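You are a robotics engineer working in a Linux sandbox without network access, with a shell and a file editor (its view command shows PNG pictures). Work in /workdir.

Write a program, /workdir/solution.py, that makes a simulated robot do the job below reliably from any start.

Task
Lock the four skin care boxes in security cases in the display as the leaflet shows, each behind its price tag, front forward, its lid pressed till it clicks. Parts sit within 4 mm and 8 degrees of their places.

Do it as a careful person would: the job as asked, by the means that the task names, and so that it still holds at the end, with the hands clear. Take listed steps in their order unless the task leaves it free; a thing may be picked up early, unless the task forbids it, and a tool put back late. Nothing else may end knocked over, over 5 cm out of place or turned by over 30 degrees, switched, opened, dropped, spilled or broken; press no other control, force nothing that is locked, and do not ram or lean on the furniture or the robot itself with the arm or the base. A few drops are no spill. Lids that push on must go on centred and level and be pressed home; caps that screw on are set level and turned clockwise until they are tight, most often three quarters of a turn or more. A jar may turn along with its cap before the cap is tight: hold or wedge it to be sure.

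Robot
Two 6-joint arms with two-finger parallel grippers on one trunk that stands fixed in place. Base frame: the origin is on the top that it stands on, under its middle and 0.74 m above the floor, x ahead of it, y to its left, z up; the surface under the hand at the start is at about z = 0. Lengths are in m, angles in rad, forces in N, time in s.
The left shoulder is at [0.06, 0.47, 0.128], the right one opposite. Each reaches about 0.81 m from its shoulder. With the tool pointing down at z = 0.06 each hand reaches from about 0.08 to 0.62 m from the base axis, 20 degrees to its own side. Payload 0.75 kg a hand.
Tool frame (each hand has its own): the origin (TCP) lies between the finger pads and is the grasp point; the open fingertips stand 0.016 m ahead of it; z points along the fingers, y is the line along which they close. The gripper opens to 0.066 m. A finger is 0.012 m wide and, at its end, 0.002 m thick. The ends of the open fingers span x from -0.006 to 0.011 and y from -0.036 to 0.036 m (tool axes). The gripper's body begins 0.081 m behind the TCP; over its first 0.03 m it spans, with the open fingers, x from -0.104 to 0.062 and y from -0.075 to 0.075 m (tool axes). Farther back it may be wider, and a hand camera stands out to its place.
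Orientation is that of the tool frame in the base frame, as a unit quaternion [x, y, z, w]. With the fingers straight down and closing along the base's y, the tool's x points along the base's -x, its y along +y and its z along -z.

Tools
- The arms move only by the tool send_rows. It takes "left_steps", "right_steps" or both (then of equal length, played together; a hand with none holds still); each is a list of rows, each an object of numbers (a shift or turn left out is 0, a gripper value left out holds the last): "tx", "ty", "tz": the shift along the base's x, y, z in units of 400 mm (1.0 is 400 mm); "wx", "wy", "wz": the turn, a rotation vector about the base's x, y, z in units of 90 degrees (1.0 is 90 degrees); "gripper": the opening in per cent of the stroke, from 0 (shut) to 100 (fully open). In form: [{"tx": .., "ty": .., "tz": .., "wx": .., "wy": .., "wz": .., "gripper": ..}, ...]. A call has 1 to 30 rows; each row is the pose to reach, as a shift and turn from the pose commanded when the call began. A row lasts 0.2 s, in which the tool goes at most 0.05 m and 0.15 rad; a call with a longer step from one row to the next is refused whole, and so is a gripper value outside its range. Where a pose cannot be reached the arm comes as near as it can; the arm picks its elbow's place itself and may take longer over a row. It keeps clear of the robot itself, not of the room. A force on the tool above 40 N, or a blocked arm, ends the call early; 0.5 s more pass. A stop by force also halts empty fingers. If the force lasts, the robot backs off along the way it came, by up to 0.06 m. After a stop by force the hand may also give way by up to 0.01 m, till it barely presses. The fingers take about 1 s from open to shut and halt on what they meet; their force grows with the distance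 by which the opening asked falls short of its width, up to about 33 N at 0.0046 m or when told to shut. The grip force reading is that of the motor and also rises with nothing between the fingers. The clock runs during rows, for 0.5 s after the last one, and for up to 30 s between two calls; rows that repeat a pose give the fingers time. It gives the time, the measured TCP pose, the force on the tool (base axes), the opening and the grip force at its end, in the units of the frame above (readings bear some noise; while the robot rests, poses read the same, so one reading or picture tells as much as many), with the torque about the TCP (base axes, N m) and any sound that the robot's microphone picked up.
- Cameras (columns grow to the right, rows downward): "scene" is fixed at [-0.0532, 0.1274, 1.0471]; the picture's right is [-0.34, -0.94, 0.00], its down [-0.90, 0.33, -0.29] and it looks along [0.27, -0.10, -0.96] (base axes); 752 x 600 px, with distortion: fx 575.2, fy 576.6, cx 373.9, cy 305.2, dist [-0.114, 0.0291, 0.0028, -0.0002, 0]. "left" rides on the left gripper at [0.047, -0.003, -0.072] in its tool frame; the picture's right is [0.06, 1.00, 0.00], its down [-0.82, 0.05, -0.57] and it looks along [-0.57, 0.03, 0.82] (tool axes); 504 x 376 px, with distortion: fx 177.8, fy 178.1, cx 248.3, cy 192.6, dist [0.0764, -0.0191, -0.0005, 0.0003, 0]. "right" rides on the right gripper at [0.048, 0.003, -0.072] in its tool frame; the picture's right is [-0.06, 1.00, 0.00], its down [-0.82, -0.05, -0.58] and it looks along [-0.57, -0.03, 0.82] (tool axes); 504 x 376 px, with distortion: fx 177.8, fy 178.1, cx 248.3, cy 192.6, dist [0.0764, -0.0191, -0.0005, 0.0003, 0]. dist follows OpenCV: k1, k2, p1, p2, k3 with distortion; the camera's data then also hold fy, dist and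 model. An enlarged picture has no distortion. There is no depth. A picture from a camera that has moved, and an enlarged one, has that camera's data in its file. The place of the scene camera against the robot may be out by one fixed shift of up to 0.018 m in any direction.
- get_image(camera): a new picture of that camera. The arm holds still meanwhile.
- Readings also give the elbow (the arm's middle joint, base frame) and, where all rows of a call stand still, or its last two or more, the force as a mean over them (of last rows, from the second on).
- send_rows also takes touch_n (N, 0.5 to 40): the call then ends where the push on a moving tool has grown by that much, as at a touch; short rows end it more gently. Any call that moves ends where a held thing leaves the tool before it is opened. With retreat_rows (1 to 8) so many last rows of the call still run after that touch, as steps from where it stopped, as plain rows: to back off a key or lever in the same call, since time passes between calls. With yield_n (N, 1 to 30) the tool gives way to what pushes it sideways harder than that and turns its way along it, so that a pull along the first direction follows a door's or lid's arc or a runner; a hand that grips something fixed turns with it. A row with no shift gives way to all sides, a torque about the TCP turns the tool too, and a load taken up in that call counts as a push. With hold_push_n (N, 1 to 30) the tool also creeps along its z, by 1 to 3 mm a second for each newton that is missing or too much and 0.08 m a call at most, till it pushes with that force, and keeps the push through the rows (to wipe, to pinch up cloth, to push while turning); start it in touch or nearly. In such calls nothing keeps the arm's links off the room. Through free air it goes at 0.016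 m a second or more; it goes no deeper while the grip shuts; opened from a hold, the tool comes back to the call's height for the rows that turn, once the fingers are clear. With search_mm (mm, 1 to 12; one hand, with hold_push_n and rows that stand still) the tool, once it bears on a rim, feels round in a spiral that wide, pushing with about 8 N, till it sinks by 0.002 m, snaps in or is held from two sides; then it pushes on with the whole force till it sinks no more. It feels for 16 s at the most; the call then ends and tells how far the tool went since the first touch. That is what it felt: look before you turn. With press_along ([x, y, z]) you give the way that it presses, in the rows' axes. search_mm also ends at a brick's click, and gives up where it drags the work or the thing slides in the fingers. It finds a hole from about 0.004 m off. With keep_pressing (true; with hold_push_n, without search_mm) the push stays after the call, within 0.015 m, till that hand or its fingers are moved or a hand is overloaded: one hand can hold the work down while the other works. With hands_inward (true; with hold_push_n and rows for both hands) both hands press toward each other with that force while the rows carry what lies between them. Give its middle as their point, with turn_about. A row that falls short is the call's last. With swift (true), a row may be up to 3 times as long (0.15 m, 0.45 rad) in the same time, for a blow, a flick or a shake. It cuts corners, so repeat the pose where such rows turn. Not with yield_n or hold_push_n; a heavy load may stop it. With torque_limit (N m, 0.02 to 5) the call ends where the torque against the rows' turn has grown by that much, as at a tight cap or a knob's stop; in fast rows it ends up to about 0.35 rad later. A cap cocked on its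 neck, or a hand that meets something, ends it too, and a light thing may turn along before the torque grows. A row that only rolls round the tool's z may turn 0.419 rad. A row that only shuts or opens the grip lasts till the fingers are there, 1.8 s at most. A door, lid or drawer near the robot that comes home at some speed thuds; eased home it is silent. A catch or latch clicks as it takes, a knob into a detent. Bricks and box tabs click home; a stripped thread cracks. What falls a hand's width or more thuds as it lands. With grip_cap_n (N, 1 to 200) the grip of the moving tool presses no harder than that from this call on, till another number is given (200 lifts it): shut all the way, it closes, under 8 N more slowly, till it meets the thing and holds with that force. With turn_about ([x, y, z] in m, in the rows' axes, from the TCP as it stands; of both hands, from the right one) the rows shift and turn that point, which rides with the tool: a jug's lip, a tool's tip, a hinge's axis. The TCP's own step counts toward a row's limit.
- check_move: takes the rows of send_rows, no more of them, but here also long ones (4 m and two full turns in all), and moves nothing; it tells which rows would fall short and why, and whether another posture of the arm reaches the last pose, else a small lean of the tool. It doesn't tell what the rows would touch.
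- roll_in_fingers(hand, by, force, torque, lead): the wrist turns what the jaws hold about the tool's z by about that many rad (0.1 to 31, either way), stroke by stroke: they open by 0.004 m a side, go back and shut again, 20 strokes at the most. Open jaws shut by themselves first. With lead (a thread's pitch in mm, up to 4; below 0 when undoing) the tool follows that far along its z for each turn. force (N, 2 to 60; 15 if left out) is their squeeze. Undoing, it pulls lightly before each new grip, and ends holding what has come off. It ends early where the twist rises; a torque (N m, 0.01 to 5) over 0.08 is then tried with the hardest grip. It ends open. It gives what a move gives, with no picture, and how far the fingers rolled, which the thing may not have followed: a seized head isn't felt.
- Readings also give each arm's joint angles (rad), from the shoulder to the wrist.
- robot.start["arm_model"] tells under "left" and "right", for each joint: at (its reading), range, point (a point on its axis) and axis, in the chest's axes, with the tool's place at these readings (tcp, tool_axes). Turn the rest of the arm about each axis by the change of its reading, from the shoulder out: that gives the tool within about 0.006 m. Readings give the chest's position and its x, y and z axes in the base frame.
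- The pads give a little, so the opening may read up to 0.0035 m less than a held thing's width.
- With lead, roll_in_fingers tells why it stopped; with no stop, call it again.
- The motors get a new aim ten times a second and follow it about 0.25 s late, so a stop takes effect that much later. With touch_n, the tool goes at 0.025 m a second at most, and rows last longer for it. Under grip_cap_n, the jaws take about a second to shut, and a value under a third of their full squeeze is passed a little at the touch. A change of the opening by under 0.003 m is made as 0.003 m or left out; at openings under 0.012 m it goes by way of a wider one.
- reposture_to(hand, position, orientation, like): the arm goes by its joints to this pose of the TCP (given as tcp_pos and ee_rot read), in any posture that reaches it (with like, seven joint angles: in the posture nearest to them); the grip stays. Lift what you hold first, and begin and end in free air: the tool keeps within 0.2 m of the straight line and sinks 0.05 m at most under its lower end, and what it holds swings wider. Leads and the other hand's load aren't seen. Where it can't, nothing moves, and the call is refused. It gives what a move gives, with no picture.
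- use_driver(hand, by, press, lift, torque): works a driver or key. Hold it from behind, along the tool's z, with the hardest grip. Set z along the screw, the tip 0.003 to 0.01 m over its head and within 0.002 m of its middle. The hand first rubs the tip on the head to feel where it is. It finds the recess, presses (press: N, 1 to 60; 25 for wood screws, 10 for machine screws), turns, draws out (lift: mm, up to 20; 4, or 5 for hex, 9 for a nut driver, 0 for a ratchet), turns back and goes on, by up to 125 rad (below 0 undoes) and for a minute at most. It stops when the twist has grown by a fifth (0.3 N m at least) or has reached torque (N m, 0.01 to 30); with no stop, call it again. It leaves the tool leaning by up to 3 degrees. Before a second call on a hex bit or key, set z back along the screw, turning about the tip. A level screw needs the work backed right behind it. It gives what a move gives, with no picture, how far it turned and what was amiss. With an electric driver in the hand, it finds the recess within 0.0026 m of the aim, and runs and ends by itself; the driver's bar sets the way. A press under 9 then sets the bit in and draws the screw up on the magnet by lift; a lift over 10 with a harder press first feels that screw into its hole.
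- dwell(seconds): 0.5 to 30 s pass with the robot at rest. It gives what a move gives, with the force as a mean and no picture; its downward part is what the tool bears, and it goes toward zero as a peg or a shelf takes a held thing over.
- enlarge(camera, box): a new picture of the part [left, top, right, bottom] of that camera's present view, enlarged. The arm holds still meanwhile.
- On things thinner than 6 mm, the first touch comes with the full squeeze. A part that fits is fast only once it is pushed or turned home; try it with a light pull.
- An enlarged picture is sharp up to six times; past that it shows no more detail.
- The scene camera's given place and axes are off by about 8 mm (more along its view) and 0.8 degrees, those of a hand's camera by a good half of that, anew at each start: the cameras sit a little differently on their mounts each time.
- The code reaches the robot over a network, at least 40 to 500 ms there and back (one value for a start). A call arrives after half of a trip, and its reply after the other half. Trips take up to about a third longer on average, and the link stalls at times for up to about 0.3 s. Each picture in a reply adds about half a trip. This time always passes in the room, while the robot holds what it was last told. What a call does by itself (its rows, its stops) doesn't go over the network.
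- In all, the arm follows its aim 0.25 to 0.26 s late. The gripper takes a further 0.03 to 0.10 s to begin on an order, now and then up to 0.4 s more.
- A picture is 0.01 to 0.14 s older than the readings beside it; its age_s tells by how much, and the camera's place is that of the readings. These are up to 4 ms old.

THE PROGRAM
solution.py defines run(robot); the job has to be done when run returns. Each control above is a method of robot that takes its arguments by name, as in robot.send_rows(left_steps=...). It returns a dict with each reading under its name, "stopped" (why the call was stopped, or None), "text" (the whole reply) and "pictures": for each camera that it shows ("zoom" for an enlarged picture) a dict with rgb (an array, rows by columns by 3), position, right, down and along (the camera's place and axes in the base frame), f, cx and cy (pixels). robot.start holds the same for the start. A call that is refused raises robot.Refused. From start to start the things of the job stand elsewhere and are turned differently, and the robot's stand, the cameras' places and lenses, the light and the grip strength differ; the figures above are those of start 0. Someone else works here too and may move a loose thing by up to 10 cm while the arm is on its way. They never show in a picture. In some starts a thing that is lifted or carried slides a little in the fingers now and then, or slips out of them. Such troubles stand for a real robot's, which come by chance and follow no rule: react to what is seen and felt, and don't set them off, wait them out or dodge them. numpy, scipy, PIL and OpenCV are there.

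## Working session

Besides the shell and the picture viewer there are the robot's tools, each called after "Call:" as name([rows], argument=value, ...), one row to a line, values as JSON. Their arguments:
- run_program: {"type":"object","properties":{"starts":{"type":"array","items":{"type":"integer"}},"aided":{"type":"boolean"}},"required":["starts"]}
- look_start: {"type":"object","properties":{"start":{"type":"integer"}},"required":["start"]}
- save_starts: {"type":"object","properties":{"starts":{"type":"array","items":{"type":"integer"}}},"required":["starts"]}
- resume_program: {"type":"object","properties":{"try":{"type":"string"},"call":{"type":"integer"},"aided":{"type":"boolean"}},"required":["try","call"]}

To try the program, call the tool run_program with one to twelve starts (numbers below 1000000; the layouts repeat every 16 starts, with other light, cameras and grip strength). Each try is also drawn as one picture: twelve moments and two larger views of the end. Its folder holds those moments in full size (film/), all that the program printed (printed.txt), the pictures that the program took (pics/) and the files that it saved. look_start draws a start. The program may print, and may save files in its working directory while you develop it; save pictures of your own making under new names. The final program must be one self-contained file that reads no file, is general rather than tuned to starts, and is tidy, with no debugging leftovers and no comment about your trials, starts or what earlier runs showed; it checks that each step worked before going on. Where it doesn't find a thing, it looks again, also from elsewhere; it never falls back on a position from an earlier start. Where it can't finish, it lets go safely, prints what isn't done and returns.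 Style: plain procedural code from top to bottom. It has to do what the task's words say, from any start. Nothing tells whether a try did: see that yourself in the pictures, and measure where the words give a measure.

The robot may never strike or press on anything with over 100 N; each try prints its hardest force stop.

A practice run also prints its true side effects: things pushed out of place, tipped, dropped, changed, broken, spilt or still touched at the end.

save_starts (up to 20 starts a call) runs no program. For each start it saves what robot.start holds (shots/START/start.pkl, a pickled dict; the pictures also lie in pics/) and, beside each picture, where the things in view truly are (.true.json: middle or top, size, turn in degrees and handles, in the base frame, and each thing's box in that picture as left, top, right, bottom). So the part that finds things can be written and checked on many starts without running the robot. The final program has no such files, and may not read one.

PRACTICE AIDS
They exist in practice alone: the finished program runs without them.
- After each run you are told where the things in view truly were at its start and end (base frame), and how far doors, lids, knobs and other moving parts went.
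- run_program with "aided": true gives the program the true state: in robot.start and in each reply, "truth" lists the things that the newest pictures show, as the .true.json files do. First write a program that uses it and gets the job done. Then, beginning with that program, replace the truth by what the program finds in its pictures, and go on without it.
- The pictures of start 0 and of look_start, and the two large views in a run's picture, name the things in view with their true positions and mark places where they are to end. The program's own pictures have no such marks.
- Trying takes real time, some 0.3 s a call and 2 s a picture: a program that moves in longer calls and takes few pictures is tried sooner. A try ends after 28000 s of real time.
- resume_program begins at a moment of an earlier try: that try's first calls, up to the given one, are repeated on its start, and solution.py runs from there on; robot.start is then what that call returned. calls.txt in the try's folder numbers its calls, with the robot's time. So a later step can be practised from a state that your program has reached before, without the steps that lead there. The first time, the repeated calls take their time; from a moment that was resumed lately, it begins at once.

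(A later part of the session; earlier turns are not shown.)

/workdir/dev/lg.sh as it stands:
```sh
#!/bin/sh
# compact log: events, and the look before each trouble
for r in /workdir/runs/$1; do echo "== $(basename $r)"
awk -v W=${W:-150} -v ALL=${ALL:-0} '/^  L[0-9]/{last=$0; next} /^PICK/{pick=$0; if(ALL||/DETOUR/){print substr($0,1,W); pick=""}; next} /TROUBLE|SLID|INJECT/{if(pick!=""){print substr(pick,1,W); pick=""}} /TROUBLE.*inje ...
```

Call:
run_program(starts=[33,34,35,36,37,38,39,40], aided=true)

```text
start 33: the program ran to its end; ended at 638 s after 492 calls; force stops 0; side effects: none; picture: runs/020_start33/film.png
truly, at the start (base frame, m): tall security case middle [0.339, 0.383, 0.043], turned 133.0 degrees; serum box middle [0.115, -0.245, 0.049], turned -80.0 degrees; wide security case middle [0.407, 0.199, 0.025], turned -114.0 degrees; night cream box middle [0.299, -0.35, 0.031], turned -92.0 degrees; wide security case middle [0.328, -0.074, 0.025], turned -75.0 degrees; day cream box middle [0.33, 0.059, 0.031], turned -172.0 degrees; tall security case middle [0.223, -0.211, 0.043], turned -120.0 degrees; sun fluid box middle [0.395, 0.309, 0.049], turned -42.0 degrees; tall lock lid middle [0.302, 0.136, 0.017], turned -81.0 degrees; wide lock lid middle [0.117, 0.225, 0.017], turned -99.0 degrees; wide lock lid middle [0.077, -0.326, 0.017], turned -71.0 degrees; tall lock lid middle [0.279, -0.44, 0.017], turned 43.0 degrees; security case leaflet middle [0.537, -0.127, 0.133], turned -71.0 degrees
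truly, at the end (base frame, m): tall security case middle [0.215, 0.128, 0.051], turned 90.0 degrees; serum box middle [0.214, 0.127, 0.061], turned -90.0 degrees; wide security case middle [0.214, 0.054, 0.033], turned 90.0 degrees; night cream box middle [0.214, 0.053, 0.043], turned -90.0 degrees; wide security case middle [0.214, -0.033, 0.033], turned -90.0 degrees; day cream box middle [0.213, -0.033, 0.043], turned -90.0 degrees; tall security case middle [0.214, -0.106, 0.051], turned 0.0 degrees; sun fluid box middle [0.214, -0.105, 0.061], turned -90.0 degrees; tall lock lid middle [0.215, 0.128, 0.103], turned -180.0 degrees; wide lock lid middle [0.214, 0.054, 0.067], turned 91.0 degrees; wide lock lid middle [0.214, -0.033, 0.067], turned -90.0 degrees; tall lock lid middle [0.214, -0.106, 0.103], turned 90.0 degrees; shelf divider middle [0.285, -0.85, 0.037], turned -90.0 degrees; shelf divider middle [0.285, -0.892, 0.037], turned -90.0 degrees; shelf divider middle [0.285, -0.934, 0.037], turned -90.0 degrees; shelf ticket middle [0.21, -1.022, 0.03], turned -90.0 degrees
All four boxes are locked in their cases.
2 troubles ['the wide lid slid in the fingers', 'the right arm fell short: injected: the held thing left the ']

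start 34: the program ran to its end; ended at 486 s after 373 calls; force stops 0; side effects: none; picture: runs/020_start34/film.png
truly, at the start (base frame, m): tall security case middle [0.372, 0.374, 0.043], turned -52.0 degrees; serum box middle [0.262, -0.201, 0.049], turned 58.0 degrees; wide security case middle [0.394, 0.216, 0.025], turned 42.0 degrees; night cream box middle [0.383, -0.353, 0.031], turned -91.0 degrees; wide security case middle [0.372, -0.015, 0.025], turned -104.0 degrees; day cream box middle [0.379, 0.098, 0.031], turned -82.0 degrees; tall security case middle [0.343, -0.216, 0.043], turned -109.0 degrees; sun fluid box middle [0.419, 0.301, 0.049], turned -85.0 degrees; tall lock lid middle [0.142, 0.16, 0.017], turned 119.0 degrees; wide lock lid middle [0.224, 0.351, 0.017], turned -125.0 degrees; wide lock lid middle [0.297, -0.328, 0.017], turned -121.0 degrees; tall lock lid middle [0.297, -0.433, 0.017], turned -86.0 degrees; security case leaflet middle [0.621, 0.089, 0.133], turned -100.0 degrees
truly, at the end (base frame, m): tall security case middle [0.264, 0.128, 0.051], turned 90.0 degrees; serum box middle [0.263, 0.129, 0.061], turned -90.0 degrees; wide security case middle [0.266, 0.054, 0.033], turned 90.0 degrees; wide security case middle [0.265, -0.033, 0.033], turned -90.0 degrees; tall security case middle [0.265, -0.107, 0.051], turned 0.0 degrees; sun fluid box middle [0.265, -0.106, 0.061], turned -90.0 degrees; tall lock lid middle [0.264, 0.128, 0.103], turned 0.0 degrees; wide lock lid middle [0.266, 0.054, 0.067], turned -90.0 degrees; wide lock lid middle [0.265, -0.033, 0.067], turned -90.0 degrees; tall lock lid middle [0.265, -0.107, 0.103], turned 90.0 degrees; shelf divider middle [0.335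, -0.85, 0.037], turned -90.0 degrees; shelf divider middle [0.335, -0.892, 0.037], turned -90.0 degrees; shelf divider middle [0.335, -0.934, 0.037], turned -90.0 degrees; shelf ticket middle [0.26, -1.022, 0.03], turned -90.0 degrees
All four boxes are locked in their cases.
1 troubles ['the right arm fell short: injected: the held thing left the ']

start 35: the program ran to its end; ended at 570 s after 461 calls; force stops 0; side effects: none; picture: runs/020_start35/film.png
truly, at the start (base frame, m): tall security case middle [0.382, 0.409, 0.043], turned -82.0 degrees; serum box middle [0.158, -0.129, 0.049], turned -108.0 degrees; wide security case middle [0.369, 0.293, 0.025], turned 111.0 degrees; night cream box middle [0.45, -0.223, 0.031], turned -44.0 degrees; wide security case middle [0.365, -0.004, 0.025], turned -28.0 degrees; day cream box middle [0.402, 0.184, 0.031], turned -128.0 degrees; tall security case middle [0.232, -0.199, 0.043], turned -113.0 degrees; sun fluid box middle [0.395, 0.477, 0.049], turned -102.0 degrees; tall lock lid middle [0.168, 0.185, 0.017], turned -76.0 degrees; wide lock lid middle [0.22, 0.42, 0.017], turned -75.0 degrees; wide lock lid middle [0.14, -0.279, 0.017], turned -102.0 degrees; tall lock lid middle [0.283, -0.363, 0.017], turned -80.0 degrees; security case leaflet middle [0.584, 0.141, 0.133], turned -88.0 degrees
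truly, at the end (base frame, m): tall security case middle [0.266, 0.178, 0.051], turned 90.0 degrees; serum box middle [0.265, 0.178, 0.061], turned -89.0 degrees; wide security case middle [0.265, 0.017, 0.033], turned 90.0 degrees; night cream box middle [0.265, 0.106, 0.043], turned -90.0 degrees; wide security case middle [0.265, 0.105, 0.033], turned -90.0 degrees; day cream box middle [0.264, 0.017, 0.043], turned -90.0 degrees; tall security case middle [0.266, -0.056, 0.051], turned 1.0 degrees; sun fluid box middle [0.267, -0.055, 0.061], turned -89.0 degrees; tall lock lid middle [0.266, 0.178, 0.103], turned 180.0 degrees; wide lock lid middle [0.265, 0.105, 0.067], turned -90.0 degrees; wide lock lid middle [0.265, 0.017, 0.067], turned -90.0 degrees; tall lock lid middle [0.266, -0.056, 0.103], turned 91.0 degrees; shelf divider middle [0.335, -0.8, 0.037], turned -90.0 degrees; shelf divider middle [0.335, -0.842, 0.037], turned -90.0 degrees; shelf divider middle [0.335, -0.884, 0.037], turned -90.0 degrees; shelf ticket middle [0.26, -0.972, 0.03], turned -90.0 degrees
All four boxes are locked in their cases.
2 troubles ['the left arm fell short: injected: the held thing left the t', 'the left arm fell short: injected: the held thing left the t']

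start 36: the program ran to its end; ended at 636 s after 625 calls; force stops 0; side effects: none; picture: runs/020_start36/film.png
truly, at the start (base frame, m): tall security case middle [0.468, 0.249, 0.043], turned -58.0 degrees; serum box middle [0.181, -0.131, 0.049], turned -88.0 degrees; wide security case middle [0.373, 0.218, 0.025], turned -86.0 degrees; night cream box middle [0.336, -0.33, 0.031], turned -67.0 degrees; wide security case middle [0.378, -0.079, 0.025], turned 6.0 degrees; day cream box middle [0.369, 0.09, 0.031], turned -98.0 degrees; tall security case middle [0.328, -0.228, 0.043], turned -97.0 degrees; sun fluid box middle [0.314, 0.475, 0.049], turned -92.0 degrees; tall lock lid middle [0.228, 0.274, 0.017], turned -48.0 degrees; wide lock lid middle [0.14, 0.287, 0.017], turned -67.0 degrees; wide lock lid middle [0.138, -0.249, 0.017], turned -55.0 degrees; tall lock lid middle [0.248, -0.335, 0.017], turned 44.0 degrees; security case leaflet middle [0.606, -0.025, 0.133], turned -72.0 degrees
truly, at the end (base frame, m): tall security case middle [0.264, 0.127, 0.051], turned 180.0 degrees; serum box middle [0.264, 0.127, 0.061], turned -90.0 degrees; wide security case middle [0.265, 0.055, 0.033], turned 90.0 degrees; night cream box middle [0.264, 0.054, 0.043], turned -90.0 degrees; wide security case middle [0.265, -0.034, 0.033], turned -90.0 degrees; day cream box middle [0.266, -0.034, 0.043], turned -90.0 degrees; tall security case middle [0.264, -0.108, 0.051], turned 0.0 degrees; sun fluid box middle [0.264, -0.107, 0.061], turned -89.0 degrees; tall lock lid middle [0.264, -0.108, 0.103], turned -90.0 degrees; wide lock lid middle [0.265, 0.055, 0.067], turned 90.0 degrees; wide lock lid middle [0.265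, -0.034, 0.067], turned 90.0 degrees; tall lock lid middle [0.264, 0.127, 0.103], turned 0.0 degrees; shelf divider middle [0.335, -0.85, 0.037], turned -90.0 degrees; shelf divider middle [0.335, -0.892, 0.037], turned -90.0 degrees; shelf divider middle [0.335, -0.934, 0.037], turned -90.0 degrees; shelf ticket middle [0.26, -1.022, 0.03], turned -90.0 degrees
All four boxes are locked in their cases.
4 troubles ['the wide case is not seen where it was', 'the right arm fell short: injected: the held thing left the ', 'the tall case is not seen where it was', 'the right arm fell short: injected: the held thing left the ']

start 37: the program ran to its end; ended at 424 s after 522 calls; force stops 0; side effects: none; picture: runs/020_start37/film.png
truly, at the start (base frame, m): tall security case middle [0.341, 0.385, 0.043], turned -76.0 degrees; serum box middle [0.166, -0.11, 0.049], turned -131.0 degrees; wide security case middle [0.427, 0.28, 0.025], turned -72.0 degrees; night cream box middle [0.441, -0.205, 0.031], turned -96.0 degrees; wide security case middle [0.374, -0.042, 0.025], turned -109.0 degrees; day cream box middle [0.36, 0.188, 0.031], turned 77.0 degrees; tall security case middle [0.432, -0.132, 0.043], turned -75.0 degrees; sun fluid box middle [0.323, 0.481, 0.049], turned -177.0 degrees; tall lock lid middle [0.168, 0.217, 0.017], turned -83.0 degrees; wide lock lid middle [0.218, 0.422, 0.017], turned 176.0 degrees; wide lock lid middle [0.156, -0.243, 0.017], turned -49.0 degrees; tall lock lid middle [0.224, -0.364, 0.017], turned -82.0 degrees; security case leaflet middle [0.58, 0.136, 0.133], turned -92.0 degrees
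truly, at the end (base frame, m): tall security case middle [0.264, 0.177, 0.051], turned -90.0 degrees; serum box middle [0.265, 0.176, 0.061], turned -90.0 degrees; wide security case middle [0.265, 0.104, 0.033], turned 90.0 degrees; night cream box middle [0.264, 0.104, 0.043], turned -90.0 degrees; wide security case middle [0.265, 0.016, 0.033], turned -90.0 degrees; day cream box middle [0.265, 0.015, 0.043], turned -89.0 degrees; tall security case middle [0.266, -0.056, 0.051], turned -90.0 degrees; sun fluid box middle [0.267, -0.055, 0.061], turned -90.0 degrees; tall lock lid middle [0.264, 0.177, 0.103], turned 0.0 degrees; wide lock lid middle [0.265, 0.104, 0.067], turned 90.0 degrees; wide lock lid middle [0.265, 0.016, 0.067], turned -90.0 degrees; tall lock lid middle [0.266, -0.056, 0.103], turned -180.0 degrees; shelf divider middle [0.335, -0.8, 0.037], turned -90.0 degrees; shelf divider middle [0.335, -0.842, 0.037], turned -90.0 degrees; shelf divider middle [0.335, -0.884, 0.037], turned -90.0 degrees; shelf ticket middle [0.26, -0.972, 0.03], turned -90.0 degrees
All four boxes are locked in their cases.
0 troubles []

start 38: the program ran to its end; ended at 418 s after 486 calls; force stops 0; side effects: none; picture: runs/020_start38/film.png
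truly, at the start (base frame, m): tall security case middle [0.348, 0.325, 0.043], turned -100.0 degrees; serum box middle [0.146, -0.17, 0.049], turned -121.0 degrees; wide security case middle [0.432, 0.158, 0.025], turned -111.0 degrees; night cream box middle [0.437, -0.194, 0.031], turned -91.0 degrees; wide security case middle [0.392, 0.02, 0.025], turned -94.0 degrees; day cream box middle [0.353, 0.106, 0.031], turned -102.0 degrees; tall security case middle [0.346, -0.19, 0.043], turned -92.0 degrees; sun fluid box middle [0.244, 0.448, 0.049], turned -14.0 degrees; tall lock lid middle [0.345, 0.188, 0.017], turned -53.0 degrees; wide lock lid middle [0.271, 0.344, 0.017], turned -89.0 degrees; wide lock lid middle [0.234, -0.29, 0.017], turned -115.0 degrees; tall lock lid middle [0.239, -0.409, 0.017], turned -72.0 degrees; security case leaflet middle [0.613, 0.01, 0.133], turned -90.0 degrees
truly, at the end (base frame, m): tall security case middle [0.265, 0.127, 0.051], turned 179.0 degrees; serum box middle [0.266, 0.126, 0.061], turned -91.0 degrees; wide security case middle [0.266, -0.035, 0.033], turned -90.0 degrees; wide security case middle [0.266, 0.053, 0.033], turned 90.0 degrees; tall security case middle [0.265, -0.108, 0.051], turned -90.0 degrees; sun fluid box middle [0.265, -0.107, 0.061], turned -89.0 degrees; tall lock lid middle [0.265, 0.127, 0.103], turned 180.0 degrees; wide lock lid middle [0.266, 0.053, 0.067], turned 90.0 degrees; wide lock lid middle [0.266, -0.035, 0.067], turned 90.0 degrees; tall lock lid middle [0.265, -0.108, 0.103], turned -90.0 degrees; shelf divider middle [0.335, -0.85, 0.037], turned -90.0 degrees; shelf divider middle [0.335, -0.892, 0.037], turned -90.0 degrees; shelf divider middle [0.335, -0.934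, 0.037], turned -90.0 degrees; shelf ticket middle [0.26, -1.022, 0.03], turned -90.0 degrees
All four boxes are locked in their cases.
0 troubles []

start 39: the program ran to its end; ended at 830 s after 458 calls; force stops 0; side effects: none; picture: runs/020_start39/film.png
truly, at the start (base frame, m): tall security case middle [0.359, 0.42, 0.043], turned -54.0 degrees; serum box middle [0.171, -0.152, 0.049], turned 128.0 degrees; wide security case middle [0.346, 0.31, 0.025], turned -94.0 degrees; night cream box middle [0.327, -0.279, 0.031], turned -97.0 degrees; wide security case middle [0.361, -0.072, 0.025], turned -119.0 degrees; day cream box middle [0.384, 0.14, 0.031], turned -91.0 degrees; tall security case middle [0.377, -0.178, 0.043], turned -94.0 degrees; sun fluid box middle [0.329, 0.489, 0.049], turned -89.0 degrees; tall lock lid middle [0.125, 0.249, 0.017], turned -94.0 degrees; wide lock lid middle [0.267, 0.389, 0.017], turned -87.0 degrees; wide lock lid middle [0.165, -0.28, 0.017], turned -86.0 degrees; tall lock lid middle [0.42, -0.346, 0.017], turned -81.0 degrees; security case leaflet middle [0.589, 0.034, 0.133], turned -109.0 degrees
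truly, at the end (base frame, m): tall security case middle [0.265, 0.178, 0.051], turned 90.0 degrees; serum box middle [0.265, 0.178, 0.061], turned -90.0 degrees; wide security case middle [0.264, 0.104, 0.033], turned -90.0 degrees; wide security case middle [0.265, 0.016, 0.033], turned -89.0 degrees; day cream box middle [0.265, 0.016, 0.043], turned -89.0 degrees; tall security case middle [0.264, -0.058, 0.051], turned 91.0 degrees; sun fluid box middle [0.265, -0.057, 0.061], turned -89.0 degrees; tall lock lid middle [0.265, 0.178, 0.103], turned 90.0 degrees; wide lock lid middle [0.264, 0.104, 0.067], turned -91.0 degrees; wide lock lid middle [0.265, 0.016, 0.067], turned -89.0 degrees; tall lock lid middle [0.264, -0.058, 0.103], turned -90.0 degrees; shelf divider middle [0.335, -0.8, 0.037], turned -90.0 degrees; shelf divider middle [0.335, -0.842, 0.037], turned -90.0 degrees; shelf divider middle [0.335, -0.884, 0.037], turned -90.0 degrees; shelf ticket middle [0.26, -0.972, 0.03], turned -90.0 degrees; shelf ticket middle [0.31, -0.972, 0.03], turned -90.0 degrees
All four boxes are locked in their cases.
3 troubles ['the left arm fell short: injected: the held thing left the t', 'the left arm fell short: injected: the held thing left the t', 'the tall lid does not go in']

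start 40: the program ran to its end; ended at 568 s after 446 calls; force stops 0; side effects: none; picture: runs/020_start40/film.png
truly, at the start (base frame, m): tall security case middle [0.334, 0.414, 0.043], turned -83.0 degrees; serum box middle [0.292, -0.212, 0.049], turned -82.0 degrees; wide security case middle [0.345, 0.315, 0.025], turned -106.0 degrees; night cream box middle [0.416, -0.283, 0.031], turned -86.0 degrees; wide security case middle [0.379, -0.039, 0.025], turned 44.0 degrees; day cream box middle [0.348, 0.09, 0.031], turned -91.0 degrees; tall security case middle [0.417, -0.195, 0.043], turned 154.0 degrees; sun fluid box middle [0.397, 0.465, 0.049], turned 128.0 degrees; tall lock lid middle [0.266, 0.315, 0.017], turned -91.0 degrees; wide lock lid middle [0.144, 0.295, 0.017], turned 66.0 degrees; wide lock lid middle [0.123, -0.157, 0.017], turned -84.0 degrees; tall lock lid middle [0.328, -0.279, 0.017], turned -100.0 degrees; security case leaflet middle [0.594, 0.172, 0.133], turned -71.0 degrees
truly, at the end (base frame, m): tall security case middle [0.264, 0.178, 0.051], turned 180.0 degrees; serum box middle [0.264, 0.177, 0.061], turned -90.0 degrees; wide security case middle [0.264, 0.104, 0.033], turned 90.0 degrees; night cream box middle [0.263, 0.104, 0.043], turned -90.0 degrees; wide security case middle [0.264, 0.017, 0.033], turned -90.0 degrees; day cream box middle [0.263, 0.018, 0.043], turned -90.0 degrees; tall security case middle [0.264, -0.057, 0.051], turned 0.0 degrees; sun fluid box middle [0.264, -0.056, 0.061], turned -90.0 degrees; tall lock lid middle [0.264, 0.178, 0.103], turned 180.0 degrees; wide lock lid middle [0.264, 0.104, 0.067], turned 90.0 degrees; wide lock lid middle [0.264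, 0.017, 0.067], turned 90.0 degrees; tall lock lid middle [0.264, -0.057, 0.103], turned -180.0 degrees; shelf divider middle [0.335, -0.8, 0.037], turned -90.0 degrees; shelf divider middle [0.335, -0.842, 0.037], turned -90.0 degrees; shelf divider middle [0.335, -0.884, 0.037], turned -90.0 degrees; shelf ticket middle [0.26, -0.972, 0.03], turned -90.0 degrees
All four boxes are locked in their cases.
2 troubles ['the right arm fell short: injected: the held thing left the ', 'the left arm fell short: injected: the held thing left the t']
```

```bash
cd /workdir; ls runs/020_start33; W=130 dev/lg.sh '020_*'
```

```text
calls.txt
film
film.png
finds
log.txt
looks
moves.pkl
pics
printed.txt
solution.py
state_013.pkl
state_033.pkl
state_061.pkl
state_078.pkl
state_101.pkl
state_121.pkl
state_144.pkl
state_167.pkl
state_229.pkl
state_280.pkl
state_312.pkl
state_353.pkl
state_403.pkl
state_439.pkl
state_457.pkl
state_end.pkl
survey_414.pkl
survey_486.pkl
== 020_start33
PICK #353 t=418 wide lid [ 0.079 -0.327  0.017] right tilt 27 cost 3.7 DETOUR [ 0.08  -0.22   0.017] 
 L090 #359 t=439 r ok 0.1s  wl:0.79/70
  SLID 0.5s [ -1.3  -0.0   1.0 | 0.87 -30.34  0.49]
 L091 #362 t=447 r ok 0.6s  inhand[ -1.3 -0.0 1.0 | 0.94 -30.35 0.59] goal[ 1.3 0.4 15.4 |-1.02 -30.38 0.16] d:0.82/13 *wl:0.93/66
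  TROUBLE the wide lid slid in the fingers
PICK #403 t=469 wide lid [ 0.081 -0.22   0.035] right tilt 45 cost 5.7 DETOUR [ 0.08  -0.22   0.017] read
  INJECT drop in row 6 of 25
  FITS1 wide lid 35s m0.66 z35 t90 err[0 0 0]/90 | m0.63 z103 t102a err[-8 -2 68]/90 | m0.60 z27 t93a err[ 2 -1 -8]/90
  FOUND wide lid [ 0.088 -0.201  0.035] m0.83 z35 t90 err[ 1 -1  0]/90 slot None
SURVEY #431 35.5s wl~(88,-201,35) []
PICK #439 t=560 wide lid [ 0.088 -0.2    0.035] right tilt 45 cost 5.7 DETOUR [ 0.08  -0.2    0.017] read
SURVEY #492 0.2s []
== 020_start34
PICK #149 t=211 serum [ 0.262 -0.203  0.049] right tilt 0 cost 2.0 DETOUR [0.12  0.    0.049] read
  INJECT drop in row 18 of 21
  FITS1 serum 1s m0.89 z49 t0 err[ 1 -1  0]/0 | m0.69 z49 t0 err[ 1 -4  0]/0 | m0.37 z49 t0 err[-2  5  0]/0
  FOUND serum [ 0.265 -0.202  0.049] m0.94 z49 t0 err[ 1 -1  0]/0 slot None
SURVEY #174 1.6s []
PICK #177 t=267 serum [ 0.264 -0.202  0.049] right tilt -0 cost 2.0 DETOUR [0.12  0.    0.049] read
SURVEY #373 0.2s []
== 020_start35
PICK #90 t=146 day cream [0.404 0.184 0.029] left tilt -0 cost 0.0 slot 2 read
  INJECT drop in row 2 of 3
  FITS1 day cream 0s m0.91 z43 t0 err[ 0 -1  0]/0
  FOUND day cream [0.264 0.015 0.043] m0.80 z43 t0 err[ 1 -1  0]/0 slot 2
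SURVEY #119 0.6s []
PICK #404 t=458 wide lid [0.22  0.422 0.017] left tilt 28 cost 7.2 DETOUR [0.3   0.4   0.017] 
  INJECT drop in row 11 of 15
  FITS2 wide lid 1s m1.00 z17 t0 err[1 0 0]/0 | m1.00 z17 t180 err[ 0 -1  0]/0 | m0.36 z27 t90 err[  4 -10  10]/0
  FOUND wide lid [0.272 0.39  0.017] m1.00 z17 t0 err[ 0 -1  0]/0 slot None
SURVEY #427 1.9s []
SURVEY #461 0.2s []
== 020_start36
PICK #9 t=6 wide case [ 0.379 -0.08   0.025] right tilt -0 cost 1.3 slot 2 
 L003 #11 t=18 r FAIL 0.2s  d:0.91/35 dc:1.00/31 tc:0.14/26 wc:0.00/99
  TROUBLE the wide case is not seen where it was
  FITS1 wide case 1s m0.95 z25 t0 err[ 0 -1  0]/0 | m0.77 z25 t180 err[1 0 0]/0 | m0.66 z25 t180 err[-7 -9  0]/0
  FOUND wide case [ 0.353 -0.16   0.025] m0.93 z25 t0 err[0 0 0]/0 slot None
SURVEY #21 1.7s []
PICK #21 t=41 tall case [ 0.328 -0.229  0.043] right tilt 0 cost 0.0 slot 3 
  INJECT drop in row 9 of 27
  FITS2 tall case 6s m0.92 z22 t81a err[  6   2 -14]/66 | m0.88 z24 t81a err[ 10   1 -12]/66 | m0.77 z35 t66a err[ 1 -2 -1]/66
  FOUND tall case [ 0.285 -0.28   0.034] m0.71 z34 t66a err[ 4  1 -2]/66 slot None
  FITS3 tall lid 0s m0.96 z17 t0 err[ 0 -2  0]/0 | m0.94 z17 t180 err[-1 -1  0]/0 | m0.48 z24 t90 err[ 4 -4  7]/0
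  FOUND tall lid [ 0.243 -0.344  0.017] m0.97 z17 t0 err[ 0 -2  0]/0 slot None
SURVEY #49 7.7s tc~(285,-280,35) []
PICK #77 t=93 tall lid [ 0.243 -0.344  0.017] right tilt 0 cost 2.2 DETOUR [0.14  0.    0.017] read
PICK #170 t=116 tall case [ 0.285 -0.28   0.035] right tilt 24 cost 6.4 DETOUR [ 0.36  -0.44   0.021] 
 L013 #172 t=131 r ok 0.2s  d:0.81/102 nc:0.83/47 wl:0.99/63 tc:0.06/77 wc:0.95/73
  TROUBLE the tall case is not seen where it was
  FITS4 tall case 1s m0.83 z21 t90 err[ 1 -1  0]/90 | m0.72 z21 t90 err[ 7 -2  0]/90 | m0.42 z21 t90 err[ 1 -1  0]/90
  FOUND tall case [ 0.288 -0.273  0.021] m0.83 z21 t90 err[ 1 -1  0]/90 slot None
SURVEY #183 1.3s tc~(288,-273,21) []
PICK #267 t=151 tall case [ 0.288 -0.273  0.021] right tilt 18 cost 5.3 DETOUR [ 0.32  -0.48   0.021] 
PICK #306 t=180 tall case [ 0.32  -0.479  0.021] right tilt 45 cost 5.7 DETOUR [0.1   0.08  0.043] 
 L020 #311 t=197 r ok 0.1s  nc:1.00/24 tc:0.59/106
  SLID 0.6s [-11.1   0.2  10.1 | 0.34 -2.23  0.01]
PICK #319 t=212 wide case [ 0.353 -0.16   0.026] right tilt -0 cost 1.3 slot 2 
  INJECT drop in row 2 of 20
  FITS5 wide case 1s m0.92 z25 t0 err[ 0 -1  0]/0 | m0.77 z25 t180 err[ 1 -1  0]/0 | m0.64 z25 t180 err[ -7 -12   0]/0
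  FOUND wide case [ 0.355 -0.161  0.025] m0.90 z25 t0 err[0 0 0]/0 slot None
SURVEY #339 1.6s []
PICK #584 t=570 tall lid [0.229 0.275 0.017] left tilt 0 cost 2.0 DETOUR [0.14  0.    0.017] 
SURVEY #625 0.1s []
== 020_start37
PICK #59 t=71 tall case [ 0.432 -0.133  0.043] right tilt -0 cost 0.0 slot 3 
 L019 #63 t=80 r ok 0.1s  d:0.89/15 nc:0.71/49 tc:0.80/69
  SLID 0.5s [  0.5  -0.1   4.8 | 0.05 -0.00  0.23]
PICK #149 t=216 day cream [0.36 0.19 0.03] left tilt -0 cost 2.0 DETOUR [0.4   0.2   0.031] read
SURVEY #522 0.1s []
== 020_start38
PICK #169 t=201 day cream [0.354 0.106 0.03 ] left tilt -0 cost 2.4 DETOUR [0.14  0.    0.031] read
SURVEY #486 0.2s []
== 020_start39
PICK #31 t=49 wide case [0.347 0.309 0.025] left tilt 0 cost 1.3 slot 1 
  INJECT drop in row 4 of 16
  FITS1 wide case 1s m1.00 z25 t0 err[0 0 0]/0 | m0.84 z25 t180 err[0 0 0]/0 | m0.44 z25 t0 err[-8  8  0]/0
  FOUND wide case [0.345 0.31  0.025] m0.98 z25 t0 err[0 0 0]/0 slot None
SURVEY #55 2.1s []
  FITS2 day cream 1s m1.00 z31 t0 err[ 1 -1  0]/0 | m0.45 z31 t0 err[-7  7  0]/0 | m0.38 z28 t90 err[ 2 -4 -3]/0
  FOUND day cream [0.45  0.085 0.031] m0.98 z31 t0 err[ 1 -1  0]/0 slot None
SURVEY #106 1.7s []
PICK #177 t=329 sun fluid [0.331 0.495 0.049] left tilt -18 cost 0.9 slot 3 read
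  INJECT drop in row 17 of 27
  FITS3 sun fluid 3s m0.87 z24 t73a err[ 1 -3 -7]/73 | m0.70 z16 t61a err[  2  -6 -15]/73 | m0.68 z-8 t54a err[ 15 -17 -39]/73
  FOUND sun fluid [0.347 0.129 0.03 ] m0.84 z30 t73a err[ 1 -1 -1]/73 slot None
SURVEY #208 4.1s sf~(347,129,30) []
PICK #210 t=410 sun fluid [0.347 0.129 0.03 ] left tilt -8 cost 4.1 DETOUR [0.38  0.14  0.017] read
PICK #223 t=443 sun fluid [0.38  0.14  0.017] left tilt -45 cost 5.7 DETOUR [0.16  0.04  0.049] read
PICK #369 t=674 tall lid [ 0.421 -0.351  0.017] right tilt 0 cost 0.0 slot 3 
 L112 #390 t=719 r ok 0.3s  inhand[ -0.0 -0.0 -0.1 | 0.07 1.08 -0.11] goal[ 0.1 1.9 7.1 |-2.14 0.11 0.24] d:0.79/114 s:0.87/21 sf:0.69/5 wl:0.46/26 wl:0.74/34 t
  TROUBLE the tall lid does not go in
SURVEY #458 0.2s []
== 020_start40
FIRST d(263,60,13) s(289,-213,49) ['wide lid']
SURVEY #10 0.1s ['wide lid']
  FOUND wide lid [ 0.119 -0.158  0.017] m0.99 z17 t0 err[-4 -1  0]/0 slot None
PICK #20 t=34 wide lid [ 0.119 -0.158  0.017] right tilt 0 cost 2.0 DETOUR [0.14  0.    0.017] read
PICK #181 t=264 serum [ 0.29  -0.214  0.049] right tilt -0 cost 2.3 DETOUR [ 0.1   -0.08   0.049] read
  INJECT drop in row 15 of 25
  FITS1 serum 10s m0.44 z80 t37a err[ 13 -28  63]/90 | m0.40 z60 t39a err[ 17 -17  43]/90 | m0.39 z63 t28a err[ 14 -15  46]/90
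SURVEY #211 10.7s s(208,-141,72)!lost ['serum']
  FOUND serum [ 0.163 -0.171  0.017] m1.00 z17 t90 err[-2 -1  0]/90 slot None
PICK #218 t=347 serum [ 0.163 -0.171  0.017] right tilt 45 cost 6.0 DETOUR [ 0.1   -0.08   0.049] read
PICK #350 t=461 tall lid [0.265 0.316 0.017] left tilt 0 cost 0.0 slot 0 
  INJECT drop in row 5 of 21
  FITS2 tall lid 1s m1.00 z17 t0 err[0 0 0]/0 | m1.00 z17 t180 err[-1 -3  0]/0 | m0.66 z24 t90 err[-6 -7  7]/0
  FOUND tall lid [0.27  0.312 0.017] m1.00 z17 t0 err[1 0 0]/0 slot None
SURVEY #380 1.8s []
SURVEY #446 0.2s []
```

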